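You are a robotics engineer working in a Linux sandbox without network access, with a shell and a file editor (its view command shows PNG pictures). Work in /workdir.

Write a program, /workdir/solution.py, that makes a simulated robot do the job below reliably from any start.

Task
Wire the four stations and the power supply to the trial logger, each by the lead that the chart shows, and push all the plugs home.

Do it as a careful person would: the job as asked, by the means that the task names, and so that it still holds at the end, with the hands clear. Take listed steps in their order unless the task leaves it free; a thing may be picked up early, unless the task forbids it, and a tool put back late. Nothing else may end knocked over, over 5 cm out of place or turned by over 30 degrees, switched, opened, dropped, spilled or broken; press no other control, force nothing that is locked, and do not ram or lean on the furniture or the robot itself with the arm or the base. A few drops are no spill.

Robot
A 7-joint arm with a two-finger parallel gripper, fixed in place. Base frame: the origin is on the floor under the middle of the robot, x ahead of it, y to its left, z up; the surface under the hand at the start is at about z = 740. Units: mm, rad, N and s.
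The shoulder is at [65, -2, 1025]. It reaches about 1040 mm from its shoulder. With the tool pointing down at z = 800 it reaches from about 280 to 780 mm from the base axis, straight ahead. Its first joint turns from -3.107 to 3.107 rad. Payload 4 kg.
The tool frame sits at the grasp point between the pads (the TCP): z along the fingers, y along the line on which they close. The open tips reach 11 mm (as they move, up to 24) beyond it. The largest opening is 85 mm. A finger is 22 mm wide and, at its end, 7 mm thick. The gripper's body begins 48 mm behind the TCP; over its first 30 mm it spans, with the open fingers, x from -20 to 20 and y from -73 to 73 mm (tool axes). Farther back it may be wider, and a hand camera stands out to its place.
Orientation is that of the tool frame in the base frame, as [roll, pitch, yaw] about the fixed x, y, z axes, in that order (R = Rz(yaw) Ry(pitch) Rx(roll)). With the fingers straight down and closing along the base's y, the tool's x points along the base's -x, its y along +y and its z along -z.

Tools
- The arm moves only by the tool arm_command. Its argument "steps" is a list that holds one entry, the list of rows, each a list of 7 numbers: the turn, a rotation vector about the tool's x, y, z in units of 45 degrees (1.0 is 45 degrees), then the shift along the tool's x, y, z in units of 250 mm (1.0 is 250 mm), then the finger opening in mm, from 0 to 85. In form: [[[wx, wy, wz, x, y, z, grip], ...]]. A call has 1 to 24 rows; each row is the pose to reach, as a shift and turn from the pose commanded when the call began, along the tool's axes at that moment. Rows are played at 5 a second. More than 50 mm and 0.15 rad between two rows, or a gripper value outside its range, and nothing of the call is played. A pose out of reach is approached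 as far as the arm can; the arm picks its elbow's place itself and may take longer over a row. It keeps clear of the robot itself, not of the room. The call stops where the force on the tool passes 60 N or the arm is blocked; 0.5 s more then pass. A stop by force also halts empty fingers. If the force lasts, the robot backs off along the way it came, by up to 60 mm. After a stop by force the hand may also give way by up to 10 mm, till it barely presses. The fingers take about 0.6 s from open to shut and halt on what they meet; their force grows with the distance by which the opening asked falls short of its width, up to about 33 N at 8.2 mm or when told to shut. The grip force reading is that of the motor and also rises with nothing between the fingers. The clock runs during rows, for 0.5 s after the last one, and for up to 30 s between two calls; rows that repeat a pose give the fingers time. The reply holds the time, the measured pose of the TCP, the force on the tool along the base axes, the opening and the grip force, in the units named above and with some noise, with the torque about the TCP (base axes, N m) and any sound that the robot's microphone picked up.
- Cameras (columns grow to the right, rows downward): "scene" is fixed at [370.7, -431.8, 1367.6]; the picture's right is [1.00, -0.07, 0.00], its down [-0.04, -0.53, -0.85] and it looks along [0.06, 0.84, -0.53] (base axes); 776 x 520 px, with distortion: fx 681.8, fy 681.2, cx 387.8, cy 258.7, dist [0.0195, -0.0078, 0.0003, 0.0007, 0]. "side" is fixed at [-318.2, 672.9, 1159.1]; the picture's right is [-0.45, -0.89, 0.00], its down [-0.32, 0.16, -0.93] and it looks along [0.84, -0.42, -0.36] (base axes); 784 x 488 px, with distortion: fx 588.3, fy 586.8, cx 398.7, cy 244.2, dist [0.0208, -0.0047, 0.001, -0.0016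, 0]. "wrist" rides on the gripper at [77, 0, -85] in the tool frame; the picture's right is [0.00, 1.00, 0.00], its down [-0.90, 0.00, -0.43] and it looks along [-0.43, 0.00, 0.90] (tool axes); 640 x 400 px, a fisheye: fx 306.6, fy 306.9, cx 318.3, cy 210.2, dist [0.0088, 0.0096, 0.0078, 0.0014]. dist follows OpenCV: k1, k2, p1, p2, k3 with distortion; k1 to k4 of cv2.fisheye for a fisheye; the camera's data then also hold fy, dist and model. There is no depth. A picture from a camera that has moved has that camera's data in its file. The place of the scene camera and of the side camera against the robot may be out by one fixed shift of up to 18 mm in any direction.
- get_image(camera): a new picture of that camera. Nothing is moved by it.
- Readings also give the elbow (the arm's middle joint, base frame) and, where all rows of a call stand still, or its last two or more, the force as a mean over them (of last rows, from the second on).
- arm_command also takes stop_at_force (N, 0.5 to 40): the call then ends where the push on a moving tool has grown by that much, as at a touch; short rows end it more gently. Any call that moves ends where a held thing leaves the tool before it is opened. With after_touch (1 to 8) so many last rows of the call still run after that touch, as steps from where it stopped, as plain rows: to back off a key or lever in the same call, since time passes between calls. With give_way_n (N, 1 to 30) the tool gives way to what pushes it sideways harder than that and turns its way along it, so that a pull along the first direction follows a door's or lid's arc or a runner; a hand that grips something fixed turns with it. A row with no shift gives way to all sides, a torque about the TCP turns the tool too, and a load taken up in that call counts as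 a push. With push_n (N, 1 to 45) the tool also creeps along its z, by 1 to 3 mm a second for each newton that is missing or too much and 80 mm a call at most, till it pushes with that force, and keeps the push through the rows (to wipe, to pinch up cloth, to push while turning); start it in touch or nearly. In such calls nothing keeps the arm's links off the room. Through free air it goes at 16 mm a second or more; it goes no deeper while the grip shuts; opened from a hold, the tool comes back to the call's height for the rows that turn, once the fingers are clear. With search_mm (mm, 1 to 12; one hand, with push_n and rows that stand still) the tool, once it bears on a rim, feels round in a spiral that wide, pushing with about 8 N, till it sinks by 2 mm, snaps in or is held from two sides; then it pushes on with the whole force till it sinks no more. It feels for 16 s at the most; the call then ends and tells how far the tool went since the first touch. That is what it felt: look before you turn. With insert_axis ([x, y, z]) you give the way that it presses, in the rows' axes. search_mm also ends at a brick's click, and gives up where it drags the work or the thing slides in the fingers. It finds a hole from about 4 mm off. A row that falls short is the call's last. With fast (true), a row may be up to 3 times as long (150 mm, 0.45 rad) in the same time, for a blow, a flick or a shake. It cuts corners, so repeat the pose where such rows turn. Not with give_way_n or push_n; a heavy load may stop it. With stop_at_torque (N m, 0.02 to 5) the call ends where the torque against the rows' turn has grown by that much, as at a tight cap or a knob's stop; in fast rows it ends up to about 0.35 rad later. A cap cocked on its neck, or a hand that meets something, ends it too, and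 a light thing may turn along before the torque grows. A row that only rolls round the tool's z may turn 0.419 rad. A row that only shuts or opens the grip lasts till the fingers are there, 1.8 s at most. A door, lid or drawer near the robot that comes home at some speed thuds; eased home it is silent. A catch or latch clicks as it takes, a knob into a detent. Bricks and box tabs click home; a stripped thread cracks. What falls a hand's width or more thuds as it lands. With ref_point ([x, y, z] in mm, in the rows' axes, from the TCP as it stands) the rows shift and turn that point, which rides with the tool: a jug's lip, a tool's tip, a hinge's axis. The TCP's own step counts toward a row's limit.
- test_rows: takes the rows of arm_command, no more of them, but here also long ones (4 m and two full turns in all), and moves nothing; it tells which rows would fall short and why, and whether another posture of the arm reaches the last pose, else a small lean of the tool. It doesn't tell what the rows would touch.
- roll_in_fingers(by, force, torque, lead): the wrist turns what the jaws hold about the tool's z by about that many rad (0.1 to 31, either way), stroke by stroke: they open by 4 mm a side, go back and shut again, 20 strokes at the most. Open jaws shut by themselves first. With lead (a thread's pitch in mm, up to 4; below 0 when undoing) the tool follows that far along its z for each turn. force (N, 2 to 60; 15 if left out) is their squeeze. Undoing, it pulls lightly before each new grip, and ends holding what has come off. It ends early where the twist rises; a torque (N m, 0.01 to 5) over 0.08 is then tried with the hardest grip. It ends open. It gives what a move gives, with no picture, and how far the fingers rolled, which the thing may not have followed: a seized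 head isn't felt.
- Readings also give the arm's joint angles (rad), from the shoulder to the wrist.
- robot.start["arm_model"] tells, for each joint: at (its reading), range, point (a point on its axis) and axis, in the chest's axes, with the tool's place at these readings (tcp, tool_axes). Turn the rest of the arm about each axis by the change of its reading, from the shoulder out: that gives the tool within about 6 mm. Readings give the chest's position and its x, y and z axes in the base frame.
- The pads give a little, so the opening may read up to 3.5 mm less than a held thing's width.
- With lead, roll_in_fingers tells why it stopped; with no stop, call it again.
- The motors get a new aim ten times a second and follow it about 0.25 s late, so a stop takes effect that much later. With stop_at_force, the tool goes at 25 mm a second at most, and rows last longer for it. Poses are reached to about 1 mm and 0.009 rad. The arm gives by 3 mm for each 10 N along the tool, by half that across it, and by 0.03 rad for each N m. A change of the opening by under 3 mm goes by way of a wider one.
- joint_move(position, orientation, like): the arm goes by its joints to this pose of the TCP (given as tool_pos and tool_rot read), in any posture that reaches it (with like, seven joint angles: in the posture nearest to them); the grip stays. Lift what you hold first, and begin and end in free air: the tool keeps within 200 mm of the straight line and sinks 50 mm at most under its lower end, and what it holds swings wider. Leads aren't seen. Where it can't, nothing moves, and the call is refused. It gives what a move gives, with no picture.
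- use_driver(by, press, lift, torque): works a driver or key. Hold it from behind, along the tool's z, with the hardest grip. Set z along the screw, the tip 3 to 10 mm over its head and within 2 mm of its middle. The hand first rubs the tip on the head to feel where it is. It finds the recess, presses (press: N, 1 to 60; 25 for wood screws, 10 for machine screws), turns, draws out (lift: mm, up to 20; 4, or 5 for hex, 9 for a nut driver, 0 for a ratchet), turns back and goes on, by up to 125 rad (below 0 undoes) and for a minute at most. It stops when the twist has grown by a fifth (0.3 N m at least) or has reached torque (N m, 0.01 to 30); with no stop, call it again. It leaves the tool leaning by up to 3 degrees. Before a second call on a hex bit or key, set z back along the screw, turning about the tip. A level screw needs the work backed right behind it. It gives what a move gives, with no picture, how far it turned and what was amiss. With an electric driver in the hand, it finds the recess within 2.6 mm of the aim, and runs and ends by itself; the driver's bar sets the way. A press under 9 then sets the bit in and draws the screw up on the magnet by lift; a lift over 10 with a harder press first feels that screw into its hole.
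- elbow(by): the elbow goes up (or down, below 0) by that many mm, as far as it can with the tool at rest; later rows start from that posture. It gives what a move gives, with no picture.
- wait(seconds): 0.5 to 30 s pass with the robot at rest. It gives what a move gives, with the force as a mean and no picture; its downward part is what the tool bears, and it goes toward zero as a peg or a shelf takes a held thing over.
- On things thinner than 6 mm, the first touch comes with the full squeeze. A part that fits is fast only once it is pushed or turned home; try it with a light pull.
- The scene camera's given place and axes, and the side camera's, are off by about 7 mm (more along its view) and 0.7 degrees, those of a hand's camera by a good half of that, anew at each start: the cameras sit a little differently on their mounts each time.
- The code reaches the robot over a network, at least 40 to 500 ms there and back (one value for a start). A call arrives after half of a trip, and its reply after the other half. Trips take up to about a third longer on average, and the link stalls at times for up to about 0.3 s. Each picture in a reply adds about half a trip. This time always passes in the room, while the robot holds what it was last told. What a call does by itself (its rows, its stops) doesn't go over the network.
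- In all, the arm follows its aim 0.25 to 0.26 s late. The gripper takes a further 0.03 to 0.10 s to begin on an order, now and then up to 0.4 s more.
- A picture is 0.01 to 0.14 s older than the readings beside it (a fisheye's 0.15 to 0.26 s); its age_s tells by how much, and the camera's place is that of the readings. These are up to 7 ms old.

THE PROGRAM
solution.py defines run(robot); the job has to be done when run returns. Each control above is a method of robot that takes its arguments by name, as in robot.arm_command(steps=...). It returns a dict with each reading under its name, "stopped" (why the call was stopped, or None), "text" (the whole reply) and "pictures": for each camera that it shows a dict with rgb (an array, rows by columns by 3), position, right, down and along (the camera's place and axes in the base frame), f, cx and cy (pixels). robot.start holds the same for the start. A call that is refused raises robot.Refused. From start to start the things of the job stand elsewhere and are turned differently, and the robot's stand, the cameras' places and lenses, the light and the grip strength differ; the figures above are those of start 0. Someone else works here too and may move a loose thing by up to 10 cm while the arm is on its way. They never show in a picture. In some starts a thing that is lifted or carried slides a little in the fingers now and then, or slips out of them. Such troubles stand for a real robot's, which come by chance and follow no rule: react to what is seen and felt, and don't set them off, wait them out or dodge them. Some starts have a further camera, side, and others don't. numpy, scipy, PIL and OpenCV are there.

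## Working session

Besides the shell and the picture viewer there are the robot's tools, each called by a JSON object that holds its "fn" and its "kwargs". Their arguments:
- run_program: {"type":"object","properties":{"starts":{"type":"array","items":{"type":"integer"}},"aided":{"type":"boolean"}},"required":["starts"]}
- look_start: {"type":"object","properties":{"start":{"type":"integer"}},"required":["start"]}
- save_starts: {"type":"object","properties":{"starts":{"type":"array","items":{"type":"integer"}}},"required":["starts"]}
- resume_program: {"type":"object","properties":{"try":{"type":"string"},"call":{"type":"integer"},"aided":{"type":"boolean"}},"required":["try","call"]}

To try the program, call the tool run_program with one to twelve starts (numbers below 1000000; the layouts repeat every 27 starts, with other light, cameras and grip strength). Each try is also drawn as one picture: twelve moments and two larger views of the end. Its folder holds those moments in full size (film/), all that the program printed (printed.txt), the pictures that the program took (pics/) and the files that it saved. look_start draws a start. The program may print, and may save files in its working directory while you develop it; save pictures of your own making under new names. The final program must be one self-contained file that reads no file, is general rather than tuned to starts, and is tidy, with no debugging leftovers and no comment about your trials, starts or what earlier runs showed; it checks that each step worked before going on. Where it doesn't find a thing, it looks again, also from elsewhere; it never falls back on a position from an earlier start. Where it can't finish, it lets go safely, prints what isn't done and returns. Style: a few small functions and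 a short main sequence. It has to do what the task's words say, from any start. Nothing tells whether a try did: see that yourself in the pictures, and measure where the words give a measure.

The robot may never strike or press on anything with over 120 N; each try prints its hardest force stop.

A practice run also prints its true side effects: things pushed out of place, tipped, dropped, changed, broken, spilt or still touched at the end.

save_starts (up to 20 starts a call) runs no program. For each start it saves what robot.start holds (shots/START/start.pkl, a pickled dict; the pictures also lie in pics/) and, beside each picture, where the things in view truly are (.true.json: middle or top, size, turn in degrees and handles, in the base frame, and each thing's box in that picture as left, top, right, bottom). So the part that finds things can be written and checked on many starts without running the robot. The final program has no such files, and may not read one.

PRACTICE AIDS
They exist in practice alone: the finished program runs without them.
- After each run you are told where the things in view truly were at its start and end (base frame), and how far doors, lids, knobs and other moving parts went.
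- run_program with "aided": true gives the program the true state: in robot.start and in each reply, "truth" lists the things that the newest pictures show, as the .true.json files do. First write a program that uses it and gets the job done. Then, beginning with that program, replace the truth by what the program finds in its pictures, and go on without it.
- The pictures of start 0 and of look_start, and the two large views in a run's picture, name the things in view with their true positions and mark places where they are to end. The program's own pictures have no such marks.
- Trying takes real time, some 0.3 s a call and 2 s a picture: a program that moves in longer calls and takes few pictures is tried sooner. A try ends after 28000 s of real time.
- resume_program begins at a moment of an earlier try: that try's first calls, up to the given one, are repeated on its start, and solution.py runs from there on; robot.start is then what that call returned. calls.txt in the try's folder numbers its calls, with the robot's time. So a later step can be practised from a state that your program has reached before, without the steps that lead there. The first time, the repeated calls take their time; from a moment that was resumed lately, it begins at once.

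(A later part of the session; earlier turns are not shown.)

```bash
cd /workdir; cat src/e_work.py
```

```text
# ---------------------------------------------------------------- looking and handling

def go(arm, bench, pos, angles, lowest, load=np.zeros((0, 3))):
    """Go up to the lowest free height and across to above pos; load are held points in the tool frame."""
    points = np.vstack([hand_points(5 * round(arm.gap / 5 + 0.5)), load])
    turn, shares = arm.unwound(pos, angles) - arm.angles, np.linspace(0, 1, 40)
    for height in np.arange(lowest, lowest + 250, 10):
        start, end = (np.r_[p[:2], max(p[2], height)] for p in (arm.pos, pos))
        if all(bench.clear(start + s * (end - start) + points @ hand_axes(arm.angles + s * turn).T - 6 * Z)
               for s in shares):
            break
    if not ((start[2] < arm.pos[2] + 2 or arm.move(start)) and arm.move(end, angles)):
        raise Trouble("the hand was stopped on its way")


def travel(arm, bench, pos, angles, flipped, opening):
    """Take the empty hand to above a pose, with the wrist the given way round."""
    if arm.pos[2] < OVER_CABLES - 5:
        arm.move(np.r_[arm.pos[:2], OVER_CABLES])
    if flipped != arm.flipped or not arm.sweeps(np.r_[pos[:2], max(pos[2], OVER_CABLES)], angles):
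        go(arm, bench, HUB, (INWARD, 15, 0), OVER_CABLES)
        if flipped != arm.flipped:
            arm.repose(HUB, (INWARD, 15, 0), flipped)
    arm.grip = float(opening)
    go(arm, bench, pos, angles, OVER_CABLES)


def look(arm, bench, place, height=270, z=3):
    """A view of a place from straight above, or from as near to that as the camera gets."""
    outward = (place - arm.base) * [1, 1, 0] / np.linalg.norm((place - arm.base)[:2])
    turns = (0, -20, 20, -55, 55, -90, 90)
    for short, tilt, turn, flipped in itertools.product(range(0, 300, 20), (0, 15, 28), turns, wrists(arm)):
        angles, camera = (INWARD + turn, tilt, 0), np.r_[place[:2], height] - short * outward
        pos = camera - hand_axes(angles) @ CAMERA
        ahead = np.degrees(np.arctan2(short * outward @ way(angles[0]), height - z)) - tilt
        if -5 < ahead < 30 and arm.reaches(pos, angles, flipped) and bench.fits(pos - 10 * Z, angles, 85):
            travel(arm, bench, pos, angles, flipped, 85)
            return View(arm.shoot(), bench, z)
    raise Trouble("the camera can't be brought over the table")


def find_loose(arm, bench):
    """Look for the loose plugs, in front of the boxes first and farther off while some are missing."""
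    found = []
    places = sorted([(-170, -145), (170, -145)], key=lambda place: abs(place[0] - arm.pos[0]))
    places += [(-100, 110), (0, -200), (-340, -50), (340, -50), (110, 110)]
    for count, (x, y) in enumerate(places):
        view = look(arm, bench, np.array([x, y, 0]), 315)
        bench.note_cables(view, afresh=not count)
        found += [plug._replace(score=plug.score - 0.03 * bench.tries(plug))
                  for colour in KINDS if bench.free(colour) for plug in view.plugs(colour)
                  if plug.pos[1] < max(LOGGER[1], 1.8 * y)]
        bench.loose = [plug for colour in KINDS for plug in
                       distinct([p for p in found if p.colour == colour])[:len(bench.free(colour))]]
        sure = sum(plug.score > SURE for plug in bench.loose)
        if count and sure >= min(len(bench.free()), 3):
            break
    return bench.loose


def inspect(arm, bench, plug):
    """Look at a plug from straight above, for its exact place and what lies round it."""
    for _ in range(3):
        view = look(arm, bench, plug.pos)
        bench.note_cables(view)
        exact = max(distinct(view.plugs(plug.colour)), default=None,
                    key=lambda p: p.score - np.linalg.norm(p.pos - plug.pos) / 60)
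        if exact is None or np.linalg.norm(exact.pos - plug.pos) > 120:
            break
        bench.loose = [exact] + [p for p in bench.loose if p is not plug and np.linalg.norm(p.pos - exact.pos) > 13]
        if np.linalg.norm(exact.pos - plug.pos) < 15:
            bench.map_heights(without=exact)
            return exact
        plug = exact
    raise Trouble(f"the {plug.colour} plug is not where it was seen")


def pick(arm, bench, grip, flipped):
    """Lower the fingers gently round a thing and shut them on it."""
    bench.gripped.append(grip.pos)
    travel(arm, bench, grip.pos, grip.angles, flipped, grip.width + PLAY)
    above = grip.pos + 16 * Z
    if not arm.move(above, grip.angles, step=20, stop_at_force=6):
        raise Trouble("the hand met something above the lead")
    arm.settle(above, grip.angles)
    arm.move(grip.pos, grip.angles, step=4, stop_at_force=4)
    if arm.pos[2] > grip.pos[2] + 3.5:
        raise Trouble("the fingers did not get down beside the lead")
    arm.set_grip(0)
    return grip._replace(offset=(grip.offset + (grip.pos - arm.pos) @ arm.axes) * [1, 0, 1])


def holds(arm, kind):
    return abs(arm.gap - kind.width) < 1.6


def slide_out(arm, bench, plug):
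    """Draw the held plug along the table from under the plugs that are seated above it."""
    spine = plug.pos + np.outer(np.arange(-25, BODY / 2 + KINDS[plug.colour].pin), way(plug.heading))
    rears = [s.pos[1] - 2 * BODY for s in bench.filled
             if (np.abs(spine - s.pos + BODY * Y)[:, :2] < (13, BODY)).all(1).any()]
    if rears:
        arm.move(arm.pos + (min(rears) - spine[:, 1].max()) * Y + CABLE * Z, step=5, stop_at_force=8)


def carry(arm, bench, plug, grip, pos, angles):
    """Take the held plug, low, to above a pose of the hand; if it is held back, lay it down again."""
    front = BODY / 2 + KINDS[plug.colour].pin
    if grip.limp:       # it may droop or hang
        load = way(np.arange(0, 181, 15))[:, [0, 2, 1]] * min(abs(grip.offset[0]) + front, 160) + TIP * Z
    else:
        load = grid((-25, -8, -7), (front, 8, -7), 8) @ hand_axes((grip.turn, grip.angles[1], 0)) + grip.offset
    slide_out(arm, bench, plug)
    start = arm.pos, arm.angles
    try:
        go(arm, bench, pos, angles, max(pos[2], grip.pos[2]) + 22, load)
    except Trouble:
        if arm.gap < 1:
            raise Trouble(f"the {plug.colour} lead slipped out of the fingers") from None
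        arm.move(np.r_[start[0][:2], arm.pos[2]], start[1])
        arm.move(*start, step=10, stop_at_force=3)
        raise


def let_go(arm):
    """Open a little, so as to leave the neighbours alone, and lift the hand off."""
    arm.set_grip(min(arm.gap + PLAY, 85) if arm.grip == 0 else arm.grip)
    arm.move(np.r_[arm.pos[:2], max(arm.pos[2] + 20, OVER_CABLES)], step=20)


def put_down(arm, bench, plug, grip, pos, angles):
    """Lay the held plug down. One held by its cable lands first, and the hand then draws back."""
    ahead = hand_axes(angles) @ grip.offset * [1, 1, 0] * grip.limp
    carry(arm, bench, plug, grip, pos + ahead, angles)
    arm.move(pos, angles, step=10, stop_at_force=3)
    let_go(arm)


def push_home(arm, socket, pos, angles):
    """Feel the held plug into the socket ahead and push it; True if it snaps in."""
    pin, arm.heard = KINDS[socket.colour].pin, ""
    if not arm.move(pos - (pin - 5) * Y, angles, step=3, stop_at_force=3):
        arm.play([(arm.pos, arm.axes)] * 3, push_n=PUSH / 2, insert_axis=(Y @ arm.axes).tolist(), search_mm=6)
        rise, short = arm.pos[2] - pos[2], pos[1] - arm.pos[1]
        if short > pin - 2:
            return False
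        if pin == JACK.pin and rise > 1.5:      # the long pin points down and would jam
            level = np.add(angles, (0, np.degrees(rise / pin), 0))
            pos, angles = socket.pos + hand_axes(level) @ ((pos - socket.pos) @ hand_axes(angles)), level
            arm.move(np.r_[arm.pos[0], pos[1] - short, pos[2]], angles)
    for force in (PUSH, 1.5 * PUSH):
        if "snap" not in arm.heard:
            arm.move(arm.pos + (pos[1] + 12 - arm.pos[1]) * Y, angles, step=3, stop_at_force=force)
    return "snap" in arm.heard


def transfer(arm, bench, plug, socket, grip, flipped, angles):
    """Take a plug to its socket; if it won't go in, lay it down to be taken afresh."""
    kind = KINDS[plug.colour]
    grip = pick(arm, bench, grip, flipped)
    if not holds(arm, kind):
        raise Trouble(f"the {plug.colour} plug is not rightly in the fingers (gap {arm.gap} mm)")
    pos = seat(socket, grip, angles)
    front = pos - (kind.pin + 14) * Y
    carry(arm, bench, plug, grip, front, angles)
    if holds(arm, kind) and arm.move(front, angles, step=10, stop_at_force=8):
        arm.settle(front, angles)
        if holds(arm, kind) and push_home(arm, socket, pos, angles):
            bench.filled.add(socket)
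            return let_go(arm)
        arm.move(arm.pos + (front[1] - arm.pos[1]) * Y, step=5)
    if arm.gap < 1:
        raise Trouble(f"the {plug.colour} plug slipped out of the fingers")
    held = plug._replace(pos=np.r_[arm.pos[:2], plug.pos[2]], heading=INWARD)
    grip = grip._replace(pos=arm.pos, angles=angles)
    if pose := plan_put_down(arm, bench, held, grip, flipped):
        put_down(arm, bench, held, grip, *pose)
    raise Trouble(f"the {plug.colour} plug did not go into {socket.name}")


def bring_out(arm, bench, plug):
    """Take up a plug that can't be wired from where it lies, by its cable if need be, and lay it free."""
    bench.note_cables(look(arm, bench, plug.pos - 70 * way(plug.heading)))
    bench.map_heights(without=plug)
    for grip, flipped in itertools.islice(moving_grips(arm, bench, plug), 0, 60, 3):
        if pose := plan_put_down(arm, bench, plug, grip, flipped):
            grip = pick(arm, bench, grip, flipped)
            if arm.gap < 1:
                raise Trouble(f"the fingers missed the {plug.colour} lead")
            return put_down(arm, bench, plug, grip, *pose)
    raise Trouble(f"there is no room to take hold of the {plug.colour} lead")


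def wire_next(arm, bench):
    """Wire one loose plug, or else bring it to where it can be wired from."""
    plug, socket = choose(arm, bench)
    tries = bench.tries(plug)
    bench.tried.append(plug)
    try:
        plug = inspect(arm, bench, plug)
        found = [grip for grip in body_grips(bench, plug) if grip.cost < 2 + tries]
        plan = tries % 2 == 0 and plan_transfer(arm, bench, found, socket)
        if plan:
            transfer(arm, bench, plug, socket, *plan)
            bench.tried = [p for p in bench.tried if p.colour != plug.colour]
            print(f"{plug.colour} plug is home in {socket.name}")
        else:
            bring_out(arm, bench, plug)
            print(f"{plug.colour} plug brought into the open")
    except Trouble as trouble:
        print(f"will try again: {trouble}")
        let_go(arm)


def push_again(arm, bench, socket, out):
    """Feel for a plug that stands out of its socket and push it home; False if none is there."""
    kind, offset = KINDS[socket.colour], np.array([-4, 0, TIP - 4])
    for tilt, flipped in itertools.product((15, 22, 29), wrists(arm)):
        angles = np.array([INWARD, tilt, 0])
        pos = socket.pos - (BODY / 2 + out) * Y - hand_axes(angles) @ offset
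        if arm.reaches(pos + out * Y, angles, flipped):
            there = True
            with contextlib.suppress(Trouble):
                pick(arm, bench, Grip(pos, angles, kind.width, offset), flipped)
                if there := arm.gap > CABLE + 2:
                    arm.move(arm.pos + (out + 12) * Y, step=3, stop_at_force=1.2 * PUSH)
            let_go(arm)
            return there
    return True


def check_sockets(arm, bench):
    """Look at every wired socket from above and push in what stands out; True if all were home."""
    outs = {}
    for socket in sorted(bench.filled, key=lambda s: -s.pos[0]):
        if not -3 < outs.get(socket, np.inf) < 1:
            view = look(arm, bench, socket.pos - 45 * Y, z=SOCKET_Z)
            outs |= {s: view.standing_out(s) for s in bench.filled
                     if abs(s.pos[0] - socket.pos[0]) < 90 and not -3 < outs.get(s, np.inf) < 1}
    usual = np.clip(np.median([*outs.values(), 0]), -2, 2)
    doubtful = {s: out - usual for s, out in outs.items() if out > usual + 2.2}
    for socket, out in doubtful.items():
        print(f"the plug in {socket.name} does not look home")
        if not push_again(arm, bench, socket, out if out < KINDS[socket.colour].pin else 0):
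            bench.filled.remove(socket)
    return not doubtful and not bench.free()


def wire_all(arm, bench):
    checks = 0
    for _ in range(ROUNDS):
        if bench.free() and find_loose(arm, bench):
            wire_next(arm, bench)
        elif check_sockets(arm, bench):
            return
        elif (checks := checks + 1) == 4:
            break
    raise Trouble("not wired or not home: " + (", ".join(s.name for s in bench.free()) or "see above"))


def run(robot):
    arm = Arm(robot)
    try:
        find_logger(arm)
        bench = Bench(calibrate(arm), find_stations(arm), find_edge(arm))
        wire_all(arm, bench)
        print("All ten plugs are home.")
    except (Trouble, robot.Refused) as trouble:
        print(f"NOT DONE: {trouble}")
        let_go(arm)
```

```bash
cd /workdir; cat src/d_bench.py
```

```text
# ---------------------------------------------------------------- what is known of the bench

class Bench:
    """The sockets, what sits in them, the loose plugs, and the height of all that on the table."""

    def __init__(self, logger_places, station_places, edge):
        self.edge = edge
        self.sockets = [Socket(name, colour, tuple(place))
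                        for (colour, _, *names), *places in zip(CHART, station_places, logger_places)
                        for name, place in zip(names, places)]
        self.boxes = [[(-width / 2, 0, 0), (width / 2, depth, top)] for width, depth, top in (LOGGER, FLANGE)]
        for x, y, _ in station_places:
            self.boxes += [[(x - half, y + front, 0), (x + half, y + 76, top)] for half, front, top in STATION]
        self.boxes += [[(-330, CHART_FOOT + 0.4 * z, 0), (330, 450, z + 20)] for z in range(0, 260, 20)]
        self.filled, self.loose, self.tried, self.gripped = set(), [], [], []
        self.cables = {colour: np.zeros(MAP_SIZE[::-1], np.float32) for colour in KINDS}
        self.map_heights()

    def free(self, colour=None):
        return [s for s in self.sockets if s not in self.filled and colour in (None, s.colour)]

    def tries(self, plug, within=20):
        """How often a plug of this lead has been tried here since one was last wired."""
        return sum(p.colour == plug.colour and np.linalg.norm(p.pos - plug.pos) < within
                   for p in self.tried)

    def note_cables(self, view, afresh=False):
        for colour, mask in view.masks.items():
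            self.cables[colour] = np.where(view.near, mask, 0 if afresh else self.cables[colour])

    def map_heights(self, without=None):
        """Draw anew the maps of what is solid and of the cables, leaving out one loose plug."""
        masks = {colour: np.float32(mask > 0.7) for colour, mask in self.cables.items()}
        self.heights = np.zeros(MAP_SIZE[::-1], np.float32)
        for plug in self.loose:
            kind, place = KINDS[plug.colour], (plug.pos, plug.heading)
            if plug is without or plug.score > SURE:
                stamp(masks[plug.colour], *place, -26, 19, kind.width / 2 + 3, 0)
                stamp(masks["white"], *place, 15, 19 + kind.pin, kind.width / 2, 0)
            if plug is not without:
                stamp(self.heights, *place, -24, BODY / 2 + kind.pin, 2, 10)
                stamp(self.heights, *place, -15, 15, kind.width / 2 - 2, kind.height)
        for socket in self.filled:
            stamp(self.heights, socket.pos, INWARD, -55, 0, 10, SOCKET_Z + 9)
        for (left, front, _), (right, back, top) in sorted(self.boxes, key=lambda box: box[1][2]):
            stamp(self.heights, (left + right) / 2 * X, INWARD, front - 2, back + 2,
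                  (right - left) / 2 + 2, top + 3)
        self.clutter = cv2.GaussianBlur(np.max(list(masks.values()), axis=0), (0, 0), 1.5)

    def clear(self, points):
        return bool((points[..., 2] > read(self.heights, points, order=0)).all())

    def fits(self, pos, angles, opening):
        """Whether the hand has room at this pose."""
        return self.clear(pos + hand_points(opening) @ hand_axes(angles).T)

    def crossed(self, colour, pos, heading, half_width):
        """Whether another lead than this one runs between fingers that stand at pos."""
        patch = pos + grid((-11, -half_width, 0), (11, half_width, 0), 1) @ turned(heading).T
        return any(np.mean(read(mask, patch) > 0.7) > 0.06
                   for other, mask in self.cables.items() if other != colour)

    def snag(self, pos, angles, opening):
        """The risk that the fingers come down on a cable, which may lie flat or hang in the air."""
        points = pos + hand_points(opening) @ hand_axes(angles).T
        weights = np.interp(points[:, 2], [3.5, 5, 40, 50], [1, 0.35, 0.15, 0])
        return (weights * read(self.clutter, points) ** 2).max()


def stamp(image, pos, heading, start, end, half_width, value):
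    """Fill a strip that runs along a heading through pos, in a map of the table."""
    outline = corners((start, -half_width), (end, half_width))[[0, 1, 3, 2]]
    outline = outline @ turned(heading)[:2, :2].T + pos[:2] - MAP_CORNER
    cv2.fillConvexPoly(image, np.int32(outline.round()), float(value))


@functools.cache
def hand_points(opening):
    """Points all over the hand, in the tool frame."""
    parts = [grid(low, high, 11) for low, high in HAND_BLOCKS]
    for z in np.r_[TIP, 21, 18.5:-86:-5]:
        thickness, half = (np.interp(z, FINGER[:, 0], FINGER[:, i]) for i in (1, 2))
        finger = grid((-half, opening / 2, z), (half, opening / 2 + thickness, z), 4 if z > 5 else 12)
        parts += [finger, finger * [1, -1, 1]]
    return np.vstack(parts)


# ---------------------------------------------------------------- planning

def wrists(arm):
    return arm.flipped, not arm.flipped


def grips(bench, point, heading, width, tilts, rolls=(0,), shifts=(0,), lifts=(0,)):
    """The grips with room for the hand on a thing that lies at point; the first choices cost least."""
    opening = width + PLAY
    tips = corners((-11, -opening / 2 - 7, TIP), (11, opening / 2 + 7, TIP))
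    for tilt, roll in itertools.product(tilts, rolls):
        angles = np.array([heading, tilt, roll], float)
        axes = hand_axes(angles)
        for shift, lift, side in itertools.product(shifts, lifts, (0, 2, -2)):
            depth = TIP + (0.8 + lift - point[2] - (tips @ axes[2]).min()) / axes[2, 2]
            pos = point + shift * way(heading) + axes @ [0, side, depth - TIP]
            if depth > -1.3 and bench.fits(pos, angles, opening):
                cost = np.abs([tilt - tilts[0], roll, shift - shifts[0], lift, side]) @ GRIP_COSTS
                cost += 4 * bench.snag(pos, angles, opening)
                cost += 1.5 * sum(np.linalg.norm(pos - earlier) < 4.5 for earlier in bench.gripped)
                yield Grip(pos, angles, width, (point - pos) @ axes, cost)


def body_grips(bench, plug, turn=0):
    """The grips on a plug's body where no other lead lies over it, the best first."""
    kind, ahead = KINDS[plug.colour], way(plug.heading)
    shifts = [shift * (-1 if turn else 1) for shift in (-2, -8, -13)
              if not bench.crossed(plug.colour, plug.pos + shift * ahead, plug.heading, 3)]
    rolls = (0, 7, -7, 13, -13) + (19, -19) * kind.round
    found = grips(bench, plug.pos, plug.heading + turn, kind.width, (15, 8, 22, 29, 2), rolls,
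                  shifts if plug.score > SURE else (), (0, CABLE))
    return sorted((grip._replace(turn=turn) for grip in found), key=lambda grip: grip.cost)


def cable_grips(bench, plug):
    """The grips on the cable behind a plug, which counts as lying straight ahead of them."""
    cable = trace(bench.cables[plug.colour], plug)
    for k in range(2, len(cable) - 1):
        (x, y, _), length = cable[k - 1] - cable[k + 1], 25 + 6 * k
        heading = np.degrees(np.arctan2(y, x))
        straight = np.r_[cable[k][:2], plug.pos[2]] + length * way(heading)
        cost = abs(length - 43) / 60 + 2.5 * bench.crossed(plug.colour, cable[k], heading, 8)
        for turn, width in itertools.product((0, 180), (CABLE + 5, CABLE)):
            for grip in grips(bench, cable[k], heading + turn, width, (2, 10)):
                yield grip._replace(offset=(straight - grip.pos) @ hand_axes(grip.angles), turn=turn,
                                    cost=grip.cost + cost + 0.5 * (width == CABLE), limp=True)


def pin_grips(bench, plug):
    """The grips on a plug's pin, if that is a long one."""
    pin = plug.pos + (BODY + 3) * way(plug.heading)
    for turn in (0, 180) if KINDS[plug.colour] is JACK and plug.score > SURE else ():
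        for grip in grips(bench, pin, plug.heading + turn, 10, (8, 2, 15), (0, 7, -7, 13, -13)):
            offset = (plug.pos - grip.pos) @ hand_axes(grip.angles)
            yield grip._replace(offset=offset, turn=turn, cost=grip.cost + 1)


def moving_grips(arm, bench, plug):
    """(grip, wrist) by which a plug can be moved elsewhere, the best first."""
    found = [*cable_grips(bench, plug), *pin_grips(bench, plug),
             *body_grips(bench, plug), *body_grips(bench, plug, 180)]
    return ((grip, flipped) for grip in sorted(found, key=lambda g: g.cost) for flipped in wrists(arm)
            if grip.pos[1] > bench.edge + 5 and arm.reaches(grip.pos, grip.angles, flipped))


def seat(socket, grip, angles):
    """Where the TCP is when the plug in this grip is home in the socket."""
    return socket.pos - (BODY / 2 + 0.8) * Y - hand_axes(angles) @ grip.offset


def seat_angles(arm, bench, grip, socket, flipped):
    """The hand's angles for pushing the plug in this grip home; None if none will do."""
    for roll in (0, 10, 18, 25, 32, -10, -18) if KINDS[socket.colour].round else (0,):
        angles = (INWARD, grip.angles[1], roll)
        pos = seat(socket, grip, angles)
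        if arm.reaches(pos, angles, flipped) and bench.fits(pos, angles, grip.width + PLAY):
            return None if arm.twists(grip[:2], (pos, angles), flipped) else angles
    return None


def plan_transfer(arm, bench, found, socket):
    """(grip, wrist, angles at the socket) for the first of these grips that will do; or None."""
    for grip, flipped in itertools.product(found, wrists(arm)):
        if arm.reaches(grip.pos, grip.angles, flipped):
            if angles := seat_angles(arm, bench, grip, socket, flipped):
                return grip, flipped, angles
    return None


def crowding(bench, plug, socket):
    """How much wiring this plug to this socket would get in the way of the other loose plugs."""
    others = [p for p in bench.loose if p is not plug]
    cost = 3 * sum(abs(p.pos[0] - socket.pos[0]) < 45 and -85 < p.pos[1] - socket.pos[1] < 0 for p in others)
    for twin in (p for p in others if p.colour == plug.colour):
        on_the_left = (plug.pos - twin.pos) @ way(plug.heading + 90) > 0
        cost += 0.4 * (on_the_left != (socket == min(bench.free(plug.colour), key=lambda s: s.pos[0])))
        swept_off = twin.pos[1] < min(plug.pos[1], bench.edge + 70) and np.linalg.norm(socket.pos - plug.pos) > 250
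        cost += 6 * swept_off
    for wired in (s for s in bench.filled if s.colour == plug.colour):
        ends = np.array([wired.pos, socket.pos]) - 85 * Y
        sag = np.sqrt(max((LEAD / 2 - 75) ** 2 - np.sum((ends[0] - ends[1]) ** 2) / 4, 0))
        cable = np.linspace(ends, ends.mean(0) - sag * Y, 30).reshape(-1, 3)
        cost += 4 * sum(np.linalg.norm((cable - p.pos)[:, :2], axis=1).min() < 35 for p in others)
    return cost


def choose(arm, bench):
    """The loose plug and the socket to deal with next."""
    options = []
    for plug in bench.loose:
        bench.map_heights(without=plug)
        found, free = body_grips(bench, plug), bench.free(plug.colour)
        doubt = 20 * max(0.58 - plug.score, 0) + bench.tries(plug) + bench.tries(plug, np.inf)
        for socket in free:
            plan = plan_transfer(arm, bench, [grip for grip in found if grip.cost < 2], socket)
            if plan:
                cost = plan[0].cost
            else:
                cost = 1.2 + min(next((g.cost for g, _ in moving_grips(arm, bench, plug)), 6), 6) / 2
            cost += crowding(bench, plug, socket) + doubt
            cost += 2 * ORDER.index(plug.colour) + 3 * len(free) - 0.2 * (socket.pos[1] > 0)
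            options.append((cost, plug, socket))
    return min(options, key=lambda option: option[0])[1:]


def awkwardness(arm, bench, colour, pos, heading):
    """How badly a plug would lie here for being wired; infinite if it could not be."""
    angles = (heading, 15, 0)
    hand = pos - (TIP - 3) * hand_axes(angles)[:, 2]
    slack = all(np.linalg.norm(s.pos - pos) < SLACK for s in bench.filled if s.colour == colour)
    if not (slack and any(arm.reaches(hand, angles, flipped) for flipped in wrists(arm))
            and bench.fits(hand + CABLE * Z, angles, KINDS[colour].width + PLAY + 10)):
        return np.inf
    near = pos + grid((-30, -30, 0), (24, 30, 0), 3) @ turned(heading).T
    round_about = pos + grid((-60, -60, 0), (70, 60, 0), 5) @ turned(heading).T
    covered = np.maximum(read(bench.clutter, near), read(bench.heights, near, order=0) > 0)
    return (1000 * covered.mean() + 3 * max(bench.edge + 100 - pos[1], 0)
            + 60 * np.minimum(read(bench.heights, round_about, order=0), 20).mean())


def plan_put_down(arm, bench, plug, grip, flipped):
    """The hand's pose for laying the held plug down on a free spot nearby; None if there is none."""
    heading = grip.angles[0] + grip.turn
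    spots = grid((-380, bench.edge + 55, plug.pos[2]), (380, 10, plug.pos[2]), 20)
    options = sorted((np.linalg.norm(spot - plug.pos) + 1.5 * abs(turn)
                      + abs(wrap(heading + turn - INWARD)) / 2, turn, tuple(spot))
                     for turn in range(-90, 91, 30) for spot in spots)
    best = (np.inf, None)
    for cost, turn, spot in options:
        if cost > best[0]:
            break
        angles = (grip.angles[0] + turn, grip.angles[1], 0)
        pos = spot - hand_axes(angles) @ (grip.offset * [1, 0, 1])
        if pos[1] > bench.edge + 15 and np.linalg.norm(spot - plug.pos) > 30 \
                and arm.reaches(pos, angles, flipped) and not arm.twists(grip[:2], (pos, angles), flipped) \
                and bench.fits(pos + CABLE * Z, angles, grip.width + PLAY):
            cost += awkwardness(arm, bench, plug.colour, np.array(spot), heading + turn)
            best = min(best, (cost, (pos, angles)), key=lambda option: option[0])
    return best[1]
```

```bash
cd /workdir; cat src/c_vision.py src/b_survey.py; cat dbg.py; cat sm.py
```

```text
# ---------------------------------------------------------------- leads

class View:
    """A picture flattened onto the level plane at height z and sorted into the leads' colours."""

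    def __init__(self, shot, bench, z):
        self.shot, self.z = shot, z
        rgb, pixels = shot.flatten(np.r_[MAP_CORNER, z], X, Y, MAP_SIZE)
        across, down = np.moveaxis(np.abs(pixels - [320, 200]), -1, 0)
        fingers = (pixels[..., 1] > 250) & (np.abs(across - 170) < 95)
        hidden = np.uint8((across > 305) | (down > 197) | fingers)
        seated = [np.add(s.pos, [(-10, -44, -9), (10, 0, 9)]) for s in bench.filled if z < SOCKET_Z]
        for (left, front, bottom), high in bench.boxes + seated:
            outline = shot.cast(corners((left, front, max(bottom, z)), high), z)[:, :2] - MAP_CORNER
            cv2.fillConvexPoly(hidden, cv2.convexHull(np.int32(outline.clip(-9999, 9999))), 1)
        self.seen = cv2.dilate(hidden, np.ones((5, 5))) == 0
        self.spots = np.moveaxis(np.indices(hidden.shape)[::-1], 0, -1) + MAP_CORNER
        self.near = self.seen & (np.linalg.norm(self.spots - shot.pos[:2], axis=2) < 1.2 * shot.pos[2])
        edge = shot.cast(np.array([0, bench.edge + 4, 0]), z)[1]
        on_table = self.seen & (self.spots[..., 1] > edge) & (self.spots[..., 1] < CHART_FOOT)
        rgb /= np.median(rgb[on_table & (np.linalg.norm(pixels - [320, 100], axis=2) < 170)], axis=0)
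        hue, saturation, value = cv2.split(cv2.cvtColor(rgb, cv2.COLOR_RGB2HSV))
        grey, plain = rgb.mean(2), self.seen & (saturation < 0.2)
        level = np.ones_like(grey)      # the table's own brightness, place by place
        for low, high, size in ((0.55, 1.8, 71), (0.8, 1.12, 41), (0.85, 1.08, 31)):
            table = np.float32(on_table & plain & (grey > low * level) & (grey < high * level))
            level = (cv2.blur(grey * table, (size, size)) + 0.02 * level) / (cv2.blur(table, (size, size)) + 0.02)
        self.masks = {"white": np.clip((grey / level - 1.06) / 0.1, 0, 1) * plain}
        for colour, own_hue in HUES.items():
            vivid = saturation * (self.seen & (value > 0.25 * level) & (np.abs(wrap(hue - own_hue)) < 24))
            peak = cv2.dilate(cv2.blur(vivid, (5, 5)), np.ones((13, 13))).clip(0.42, 0.75)
            self.masks[colour] = np.clip((vivid / peak - 0.48) / 0.22, 0, 1)

    def match(self, colour, x, y, heading):
        """How well a plug at this place covers its colour, and no more than that: 1 at best."""
        kind, axes = KINDS[colour], way(np.array([heading, heading + 90]))[:, :2]
        points, weights = outline_weights(kind)
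        slant = np.abs(axes @ ([x, y] - self.shot.pos[:2])) / self.shot.pos[2]
        stretch = 1 + 0.7 * slant * kind.height / [BODY, kind.width]    # its sides show too
        return read(self.masks[colour], points * stretch @ axes + [x, y]) @ weights

    def fit(self, colour, pos):
        """The best-matching plug near a place."""
        starts = [np.r_[pos[:2] + shift * way(heading)[:2], heading]
                  for heading in range(0, 360, 15) for shift in (-7, 0, 7)]
        start = max(starts, key=lambda s: self.match(colour, *s))
        fits = [minimize(lambda s: -self.match(colour, *s), s, method="Nelder-Mead", options={
            "initial_simplex": s + np.vstack([np.zeros(3), np.diag([3, 3, 8])]), "xatol": 0.1})
                for s in (start, start + [0, 0, 180])]
        best = min(fits, key=lambda f: f.fun)
        pos, heading = np.r_[best.x[:2], self.z], wrap(best.x[2])
        runs_on = read(self.masks[colour], pos + np.outer(np.arange(29, 45), way(heading))).mean()
        return Plug(colour, self.shot.cast(pos, KINDS[colour].height / 2), heading, -best.fun - 0.3 * runs_on)

    def plugs(self, colour):
        """Everything of this colour that looks like a plug."""
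        blobs, found = cv2.GaussianBlur(self.masks[colour], (0, 0), 4) * self.near, []
        blobs[self.spots[..., 1] > CHART_FOOT - 55 * (colour in ("white", "blue"))] = 0    # the chart's colours
        for _ in range(25):
            _, strength, _, at = cv2.minMaxLoc(blobs)
            if strength < 0.58:
                break
            cv2.circle(blobs, at, 14, 0, -1)
            found.append(self.fit(colour, MAP_CORNER + at))
        return [plug for plug in found if plug.score > 0.42]

    def standing_out(self, socket):
        """How far the socket's plug is from home, by its rear end; infinite if none is seen."""
        patch = socket.pos + grid((-12, -70, 0), (12, -12, 0), 0.5)
        seen = read(self.masks[socket.colour], patch).reshape(49, -1)
        widths = cv2.morphologyEx(np.pad(seen, ((20, 20), (0, 0))), cv2.MORPH_CLOSE, np.ones((15, 1))).sum(0) / 2
        wide = np.convolve(widths > (KINDS[socket.colour].width + 9) / 2, np.ones(17), "valid") == 17
        slant = (socket.pos - BODY * Y - self.shot.pos) / (self.z - self.shot.pos[2])
        return 70 - np.argmax(wide) / 2 - BODY - 3 * abs(slant[1]) if wide.any() else np.inf


def read(image, points, order=1):
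    """The values of a map of the table at these places."""
    col, row = np.moveaxis(points[..., :2] - MAP_CORNER, -1, 0)
    return map_coordinates(image, [row, col], order=order, mode="nearest")


@functools.cache
def outline_weights(kind):
    """Points in and round a plug seen from above, and what its colour counts at each."""
    points = grid((-35.5, -11.5), (19.5, 11.5), 1)
    along, across = points[:, 0], np.abs(points[:, 1])
    beyond = np.maximum(np.abs(along) - BODY / 2, across - kind.width / 2)
    tail = (along < -BODY / 2) & (across < np.interp(along, [-26, -24, -15], [2, 3, 4.5]))
    inside = (beyond < 0) | tail
    around = ~inside & (beyond < 4.5)
    ends = around & (across < kind.width / 2)
    ahead = ends & (along > 0) & ((across > 3) | (kind is JACK))
    zones = [(1, inside), (-0.55, around & ~ends), (-0.3, ahead), (-0.3, ends & (along < 0))]
    weights = sum(weight * zone / zone.sum() for weight, zone in zones)
    return points[weights != 0], weights[weights != 0]


def trace(mask, plug):
    """Points 6 mm apart along the cable that leaves a plug."""
    heading, turns = plug.heading + 180, np.arange(-30, 31, 5)
    path = [np.r_[plug.pos[:2], CABLE / 2] + 25 * way(heading)]
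    while len(path) < 36:
        rays = way(heading + turns)[:, None] * np.arange(3, 22, 2)[:, None]
        support = read(mask, path[-1] + rays).mean(1) - 0.003 * np.abs(turns)
        if support.max() < 0.2:
            break
        heading += np.average(turns, weights=np.maximum(support - 0.8 * support.max(), 0))
        path.append(path[-1] + 6 * way(heading))
        across = path[-1] + np.outer(np.arange(-3, 4), way(heading + 90))
        path[-1] = np.average(across, axis=0, weights=read(mask, across) + 0.1)


def distinct(plugs):
    """The best match of each group that lies on one spot, the best first."""
    kept = []
    for plug in sorted(plugs, key=lambda p: -p.score):
        if all(np.linalg.norm(plug.pos - other.pos) > 13 for other in kept):
            kept.append(plug)
    return kept


# ---------------------------------------------------------------- logger, stations and sockets

def spot_logger(shot, base):
    """(score, middle of the front's foot, inward heading) of the best logger-sized blue patch."""
    corner, step = np.r_[shot.pos[:2] - 600, LOGGER[2]], 4
    flat, _ = shot.flatten(corner, step * X, step * Y, (300, 300))
    blueness = np.log((flat[..., 2] + 4) / (flat[..., 0] + 4))
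    blue = np.float32(blueness - np.median(blueness[flat.max(2) > 0]) > 0.35)
    grid = np.dstack(np.meshgrid(*[np.arange(-36, 37) * step] * 2))
    found = []
    for heading in range(-90, 90, 3):
        depth, width = np.moveaxis(np.abs(grid @ turned(heading)[:2, :2]), -1, 0)
        beyond = np.maximum(depth - LOGGER[1] / 2, width - LOGGER[0] / 2)
        top, rim = beyond < 0, (beyond >= 0) & (beyond < 18)
        _, score, _, at = cv2.minMaxLoc(cv2.filter2D(blue, -1, top / top.sum() - rim / rim.sum()))
        middle = np.r_[corner[:2] + step * np.array(at), 0]
        heading += 180 * (turned(heading)[:, 0] @ (middle - base) < 0)
        found.append((score, middle - turned(heading)[:, 0] * LOGGER[1] / 2, heading))
    return max(found, key=lambda f: f[0])


def find_logger(arm):
    """Put the working frame roughly at the logger, looking round for it if need be."""
    found = [spot_logger(Shot(arm.robot.start["pictures"]["wrist"], arm.origin, arm.frame), arm.base)]
    for azimuth in (35, 10, 60, -15):
        if max(f[0] for f in found) > 0.72:
            break
        arm.repose(turned(azimuth) @ [440, 0, 330], (azimuth, 10, 0), True)
        found.append(spot_logger(arm.shoot(), arm.base))
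    score, origin, heading = max(found, key=lambda f: f[0])
    if score < 0.55:
        raise Trouble("the logger was not found")
    arm.reframe(origin, heading)
    arm.repose(HUB, (INWARD, 25, 0), True)
    score, origin, heading = spot_logger(arm.shoot(), arm.base)
    if score > 0.65:
        arm.reframe(origin, heading)


def find_holes(shot, left, right, depth):
    """Socket openings on the upright plane y = depth as (place, is a slot), from left to right."""
    corner, step = np.array([left, depth, SOCKET_Z + 30]), 0.5
    flat, _ = shot.flatten(corner, step * X, -step * Z, (int((right - left) / step), 120))
    grey = cv2.GaussianBlur(flat.mean(2), (0, 0), 1)
    ring = cv2.ellipse(np.zeros((31, 47), np.uint8), (23, 15), (22, 14), 0, 0, 360, 1)
    panel, hole = cv2.erode(grey, ring), cv2.dilate(grey, np.ones((5, 5)))
    contrast = (panel - hole) / (panel + 20)
    holes = []
    while contrast.max() > 0.15:
        row, col = np.unravel_index(contrast.argmax(), contrast.shape)
        contrast[:, max(col - 40, 0):col + 40] = 0
        dark = np.uint8(grey < (panel[row, col] + hole[row, col]) / 2)
        _, labels, stats, centres = cv2.connectedComponentsWithStats(dark)
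        (width, height, area), centre = stats[labels[row, col], 2:] * step, centres[labels[row, col]]
        if 4.5 < width < 18 and 4 < height < 11 and area * step > 0.6 * width * height:
            holes.append((corner + step * (centre[0] * X - centre[1] * Z), width > 11))
    return sorted(holes, key=lambda h: h[0][0])


def face(arm, place, angles, distance):
    """Take a picture with the fingers pointing at a place from this far off."""
    if not arm.move(place - hand_axes(angles) @ [10, 0, distance], angles):
        raise Trouble("the hand was stopped on its way")
    return arm.shoot()


def number_holes(holes):
    """{column of the chart: place} for the holes that stand in one row with the logger's slot."""
    first = [kind for _, kind, _, _ in CHART].index(USB)
    rows = [{}]
    for anchor in (place for place, slot in holes if slot):
        rows.append({})
        for place, slot in holes:
            steps = (place - anchor) / SOCKET_PITCH
            column = first + round(steps[0])
            if 0 <= column < len(CHART) and slot == (column == first) \
                    and abs(steps[0] - round(steps[0])) < 0.2 and abs(steps[2]) < 0.15:
                rows[-1][column] = place
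    return max(rows, key=len)


def calibrate(arm):
    """Fit the camera's mount and the logger's place to its sockets, seen from many sides."""
    row = np.outer(np.arange(-2, 3) * SOCKET_PITCH, X)
    seen = []
    views = [(0, 38, 0), (32, 22, 0), (10, 18, -25), (0, 3, 0), (-10, 18, 25), (-32, 22, 0),
             (20, 32, 12), (-20, 32, -12), (18, 10, 10), (-18, 10, -10)]
    for turn, tilt, roll in views:
        shot = face(arm, SOCKET_Z * Z, (INWARD + turn, tilt, roll), 95)
        holes = number_holes(find_holes(shot, -125, 125, 0))
        if len(holes) >= 3:
            seen.append((shot, list(holes), shot.project(np.array(list(holes.values())))))
        if len(seen) == 6:
            break
    if len(seen) < 4:
        raise Trouble("the logger's sockets were not found")

    def misses(guess):
        sockets = row @ turned(guess[9]).T + guess[6:9] + SOCKET_Z * Z
        errors = [shot.remount(guess[:6]).project(sockets[columns]) - pixels for shot, columns, pixels in seen]
        return np.r_[np.ravel(np.vstack(errors)), guess[:6] * [.03, .03, .02, .4, .4, .4]]

    fit = least_squares(misses, np.zeros(10), loss="soft_l1", f_scale=0.4)
    if np.median(np.abs(fit.fun)) > 0.8:
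        raise Trouble("the views of the logger's sockets do not agree")
    arm.mount = fit.x[:6]
    arm.reframe(fit.x[6:9], INWARD + fit.x[9])
    return list(row + SOCKET_Z * Z)


def find_edge(arm):
    """How far in front of the logger the table ends: where the brightness steps down most."""
    arm.move(np.array([0, -110, 220]), (INWARD, 0, 0))
    flat, _ = arm.shoot().flatten(np.array([-200, -250, 0]), X, Y, (400, 130))
    profile = np.median(flat.mean(2), axis=1)
    return int(np.argmax(np.abs(profile[4:] - profile[:-4]))) + 2 - 250


def find_stations(arm):
    """The stations' sockets from left to right, looked for on both sides of the logger."""
    slots = [not kind.round for _, kind, _, _ in CHART]
    found = []
    for across in (300, -255, 380, 220, -190, -320):
        place = np.array([across, LOGGER[1] * 0.8, SOCKET_Z])
        arm.move(np.r_[arm.pos[0], -60, 160])
        shot = face(arm, place, (INWARD, 35, 15 * (across > 0)), 115)
        for hole, slot in find_holes(shot, across - 140, across + 140, place[1]):
            socket = shot.cast(hole, SOCKET_Z)
            new = all(abs(socket[0] - other[0]) > 25 for other, _ in found)
            if new and abs(socket[0]) > LOGGER[0] / 2 + 25 and abs(hole[2] - SOCKET_Z) < 15:
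                found.append((socket, slot))
        found.sort(key=lambda f: f[0][0])
        if [slot for _, slot in found] == slots:
            return [socket for socket, _ in found]
    raise Trouble("the stations' sockets were not found")




# ==== development appendix
import pickle, traceback, builtins
np.set_printoptions(precision=1, suppress=True, linewidth=220)
LOG = open("log.txt", "w")
def note(*a):
    builtins.print(*a, file=LOG, flush=True)
_print = builtins.print
def print(*a):
    note("PRINT", *a)
    if str(a[0]).startswith(("NOT", "All", "Trace")) or "File" in str(a[0]): _print(*a)
_play, _shoot, _repose, _lsq = Arm.play, Arm.shoot, Arm.repose, least_squares
import sys
def who():
    f = sys._getframe(2); out = []
    while f and f.f_code.co_name not in ("run", "_run") and len(out) < 4:
        out.append(f.f_code.co_name); f = f.f_back
    return "<".join(out)
def state(s):
    r = s.reading
    return (f"t{r['t']:.0f} p{s.pos} a{s.angles} F{np.array(r.get('mean force', r['ft_force'])) @ s.frame} gap {s.gap} q{np.array(r['joint angles'])}"
            f" {r.get('heard', '')} {r.get('the tool went since the first touch', '')} {str(r['stopped'] or '')[:90]}")
def play(s, poses, **o):
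    ok = _play(s, poses, **o); note(who(), state(s)); return ok
def repose(s, *a):
    _repose(s, *a); note("REPOSE", who(), state(s))
NP = [0]
class Spy:
    def __init__(s, robot): s.r = robot; s.truth = None
    def __getattr__(s, k): return getattr(s.r, k)
    def get_image(s, **k):
        r = s.r.get_image(**k); s.truth = r.get("truth"); return r
def shoot(s):
    shot = _shoot(s); NP[0] += 1
    d = dict(shot.data); d["png"] = cv2.imencode(".png", d.pop("rgb"))[1]
    pickle.dump(dict(data=d, origin=s.origin, frame=s.frame, mount=s.mount, truth=s.robot.truth, who=who(), pos=s.pos, angles=s.angles, gap=s.gap), open(f"s{NP[0]:03d}.pkl", "wb"))
    note("SHOT", NP[0], who()); return shot
Arm.play, Arm.shoot, Arm.repose = play, shoot, repose
_inspect, _choose, _pick = inspect, choose, pick
def truth_err(arm, p):
    T = arm.robot.truth; T = T["things"] if isinstance(T, dict) else T; out = []
    for t in T or []:
        if t["name"] == p.colour + " plug":
            h = t["yaw"] + 90; c = (np.array(t["centre"]) - (t["size"][2] / 2 - 25) * way(h) - arm.origin) @ arm.frame
            h += 45; out.append((np.linalg.norm(c - p.pos), (p.pos - c) @ turned(h), round(wrap(p.heading - h)), t["tilt"]))
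    return min(out, key=lambda o: o[0])[1:] if out else ""
def inspect(arm, bench, plug):
    p = _inspect(arm, bench, plug); c = trace(bench.cables[p.colour], p); note("INSPECT", p.colour, p.pos, round(p.heading), round(p.score, 2), "cable", len(c), "err", truth_err(arm, p))
    dump(arm, bench, p); return p
def dump(arm, bench, p):
    pickle.dump(dict(plug=tuple(p), loose=[tuple(q) for q in bench.loose], filled=[tuple(q) for q in bench.filled], flipped=arm.flipped, edge=bench.edge, origin=arm.origin, frame=arm.frame,
                     cables={k: cv2.imencode(".png", np.uint8(v * 255))[1] for k, v in bench.cables.items()}), open(f"b{NP[0]:03d}.pkl", "wb"))
_moving = moving_grips
def moving_grips(arm, bench, p):
    if sys._getframe(1).f_code.co_name == "bring_out": dump(arm, bench, p)
    return _moving(arm, bench, p)
def choose(arm, bench):
    p, s = _choose(arm, bench); note("LOOSE", " ".join(f"{q.colour[0]}({q.pos[0]:.0f},{q.pos[1]:.0f},{q.heading:.0f},{q.score:.2f})" for q in bench.loose), "->", p.colour, s.name); return p, s
def pick(arm, bench, grip, flipped):
    note("GRIP", grip.pos, grip.angles, grip.offset, flipped, round(grip.cost, 1), grip.width); return _pick(arm, bench, grip, flipped)
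_out = View.standing_out
def standing_out(v, s):
    o = _out(v, s); note("OUT", s.name, o); return o
View.standing_out = standing_out
_edge = find_edge
def find_edge(arm):
    e = _edge(arm); note("EDGE", e, arm.origin, arm.mount); return e
_run = run
ROUNDS = 24
def run(robot):
    try:
        if robot.start["t"] > 1: main(*resumed(Spy(robot)))
        else: _run(Spy(robot))
    except Exception:
        print(traceback.format_exc()[-900:])
import sys,re
# summary of a run's log: sm.py RUN [t0 t1 for full lines]
def lines(run):
    t=0; shot=0
    for l in open(run+'/log.txt').read().split('\n'):
        m=re.search(r' t(\d+) p\[',l)
        if m: t=int(m[1])
        if l.startswith('SHOT'): shot=int(l.split()[1])
        yield t,shot,re.sub(r'\[\s+','[',re.sub(r'  +',' ',l)).replace('array','')
if len(sys.argv)>2 and sys.argv[2][0].isdigit():
    for t,shot,l in lines(sys.argv[1]):
        if float(sys.argv[2])<=t<=float(sys.argv[3]): print(re.sub(r' q\[[^]]*\]','',re.sub(r'<(wire_next|wire_all|transfer|pick_plug)','',l)).replace('pick<pick','pick').replace('stopped in row','STOP').replace('the force on the tool changed by as much as was asked','force')[:150])
else:
    for run in sys.argv[1:]:
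        print('==',run[5:],end=' '); cur=''
        for t,shot,l in lines(run):
            if l.startswith('LOOSE'): c,n=l.split('-> ')[1].split(' ',1); short=c[0]+(n[0] if n[0] in 'TRFP' else 'l'); cur=f'{t}s {short}'; g=''
            elif l.startswith('INSPECT'): p=re.findall(r'\[([^]]*)\]',l)[0].split(); cur+=f" #{shot}({float(p[0]):.0f},{float(p[1]):.0f},{','.join(l.split('] ')[1].split()[:2])})"
            elif l.startswith('GRIP'): a=re.findall(r'\[([^]]*)\]',l); g=' '.join(a[1].split()[1:]).replace('. ',',').replace('.',''); L=abs(float(a[2].split()[0])); cur+=f' G{g}'+(f' L{L:.0f}' if L>3 else '')
            elif l.startswith('PRINT'):
                if 'is home' in l: print(short+(f'[{g}]' if g!='15,0' else ''),end=' '); cur=''
                else: print('\n  ',cur,'=>',l[6:].replace('will try again: the ','').replace(' plug','')[:70],end=' '); cur=''
            elif l.startswith('OUT') and not -3.6<float(l.split()[-1])<0.9: print('OUT',l[4:18],f'#{shot}',end=' ')
        print(f'{t}s')
```

```bash
cd /workdir; python3 sm.py runs/017_start264 runs/017_start262; ls runs/017_start264 runs/017_start264/film
```

```text
== 017_start264 wP[15,7] bR[15,-7] 
   152s wl #20(326,-19,164,0.69) G15,0 => fingers did not get down beside the lead bl[15,-7] 
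   232s wl #26(319,-13,160,0.91) G15,7 => white brought into the open wl[15,-7] gF[8,-19] gl[15,-7] rT[15,7] rl[22,0] yR[8,0] 
   600s yl #52(-70,111,25,0.86) G15,0 L32 => yellow brought into the open yl 
    => NOT DONE: the hand was stopped on its way 722s
== 017_start262 wP[15,-7] bl[15,7] bR[15,-7] gF[15,-7] rT yR[15,-7] gl[15,7] rl[15,-13] yl[15,-7] 
    => NOT DONE: not wired or not home: DC IN 790s
runs/017_start264:
b014.pkl
b017.pkl
b020.pkl
b023.pkl
b026.pkl
b027.pkl
b030.pkl
b033.pkl
b036.pkl
b040.pkl
b044.pkl
b048.pkl
b052.pkl
b053.pkl
b056.pkl
calls.txt
film
film.png
log.txt
pics
printed.txt
s001.pkl
s002.pkl
s003.pkl
s004.pkl
s005.pkl
s006.pkl
s007.pkl
s008.pkl
s009.pkl
s010.pkl
s011.pkl
s012.pkl
s013.pkl
s014.pkl
s015.pkl
s016.pkl
s017.pkl
s018.pkl
s019.pkl
s020.pkl
s021.pkl
s022.pkl
s023.pkl
s024.pkl
s025.pkl
s026.pkl
s027.pkl
s028.pkl
s029.pkl
s030.pkl
s031.pkl
s032.pkl
s033.pkl
s034.pkl
s035.pkl
s036.pkl
s037.pkl
s038.pkl
s039.pkl
s040.pkl
s041.pkl
s042.pkl
s043.pkl
s044.pkl
s045.pkl
s046.pkl
s047.pkl
s048.pkl
s049.pkl
s050.pkl
s051.pkl
s052.pkl
s053.pkl
s054.pkl
s055.pkl
s056.pkl
solution.py

runs/017_start264/film:
00_0s.png
01_29s.png
02_68s.png
03_97s.png
04_128s.png
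05_161s.png
06_232s.png
07_292s.png
08_367s.png
09_456s.png
10_631s.png
11_722s.png
```

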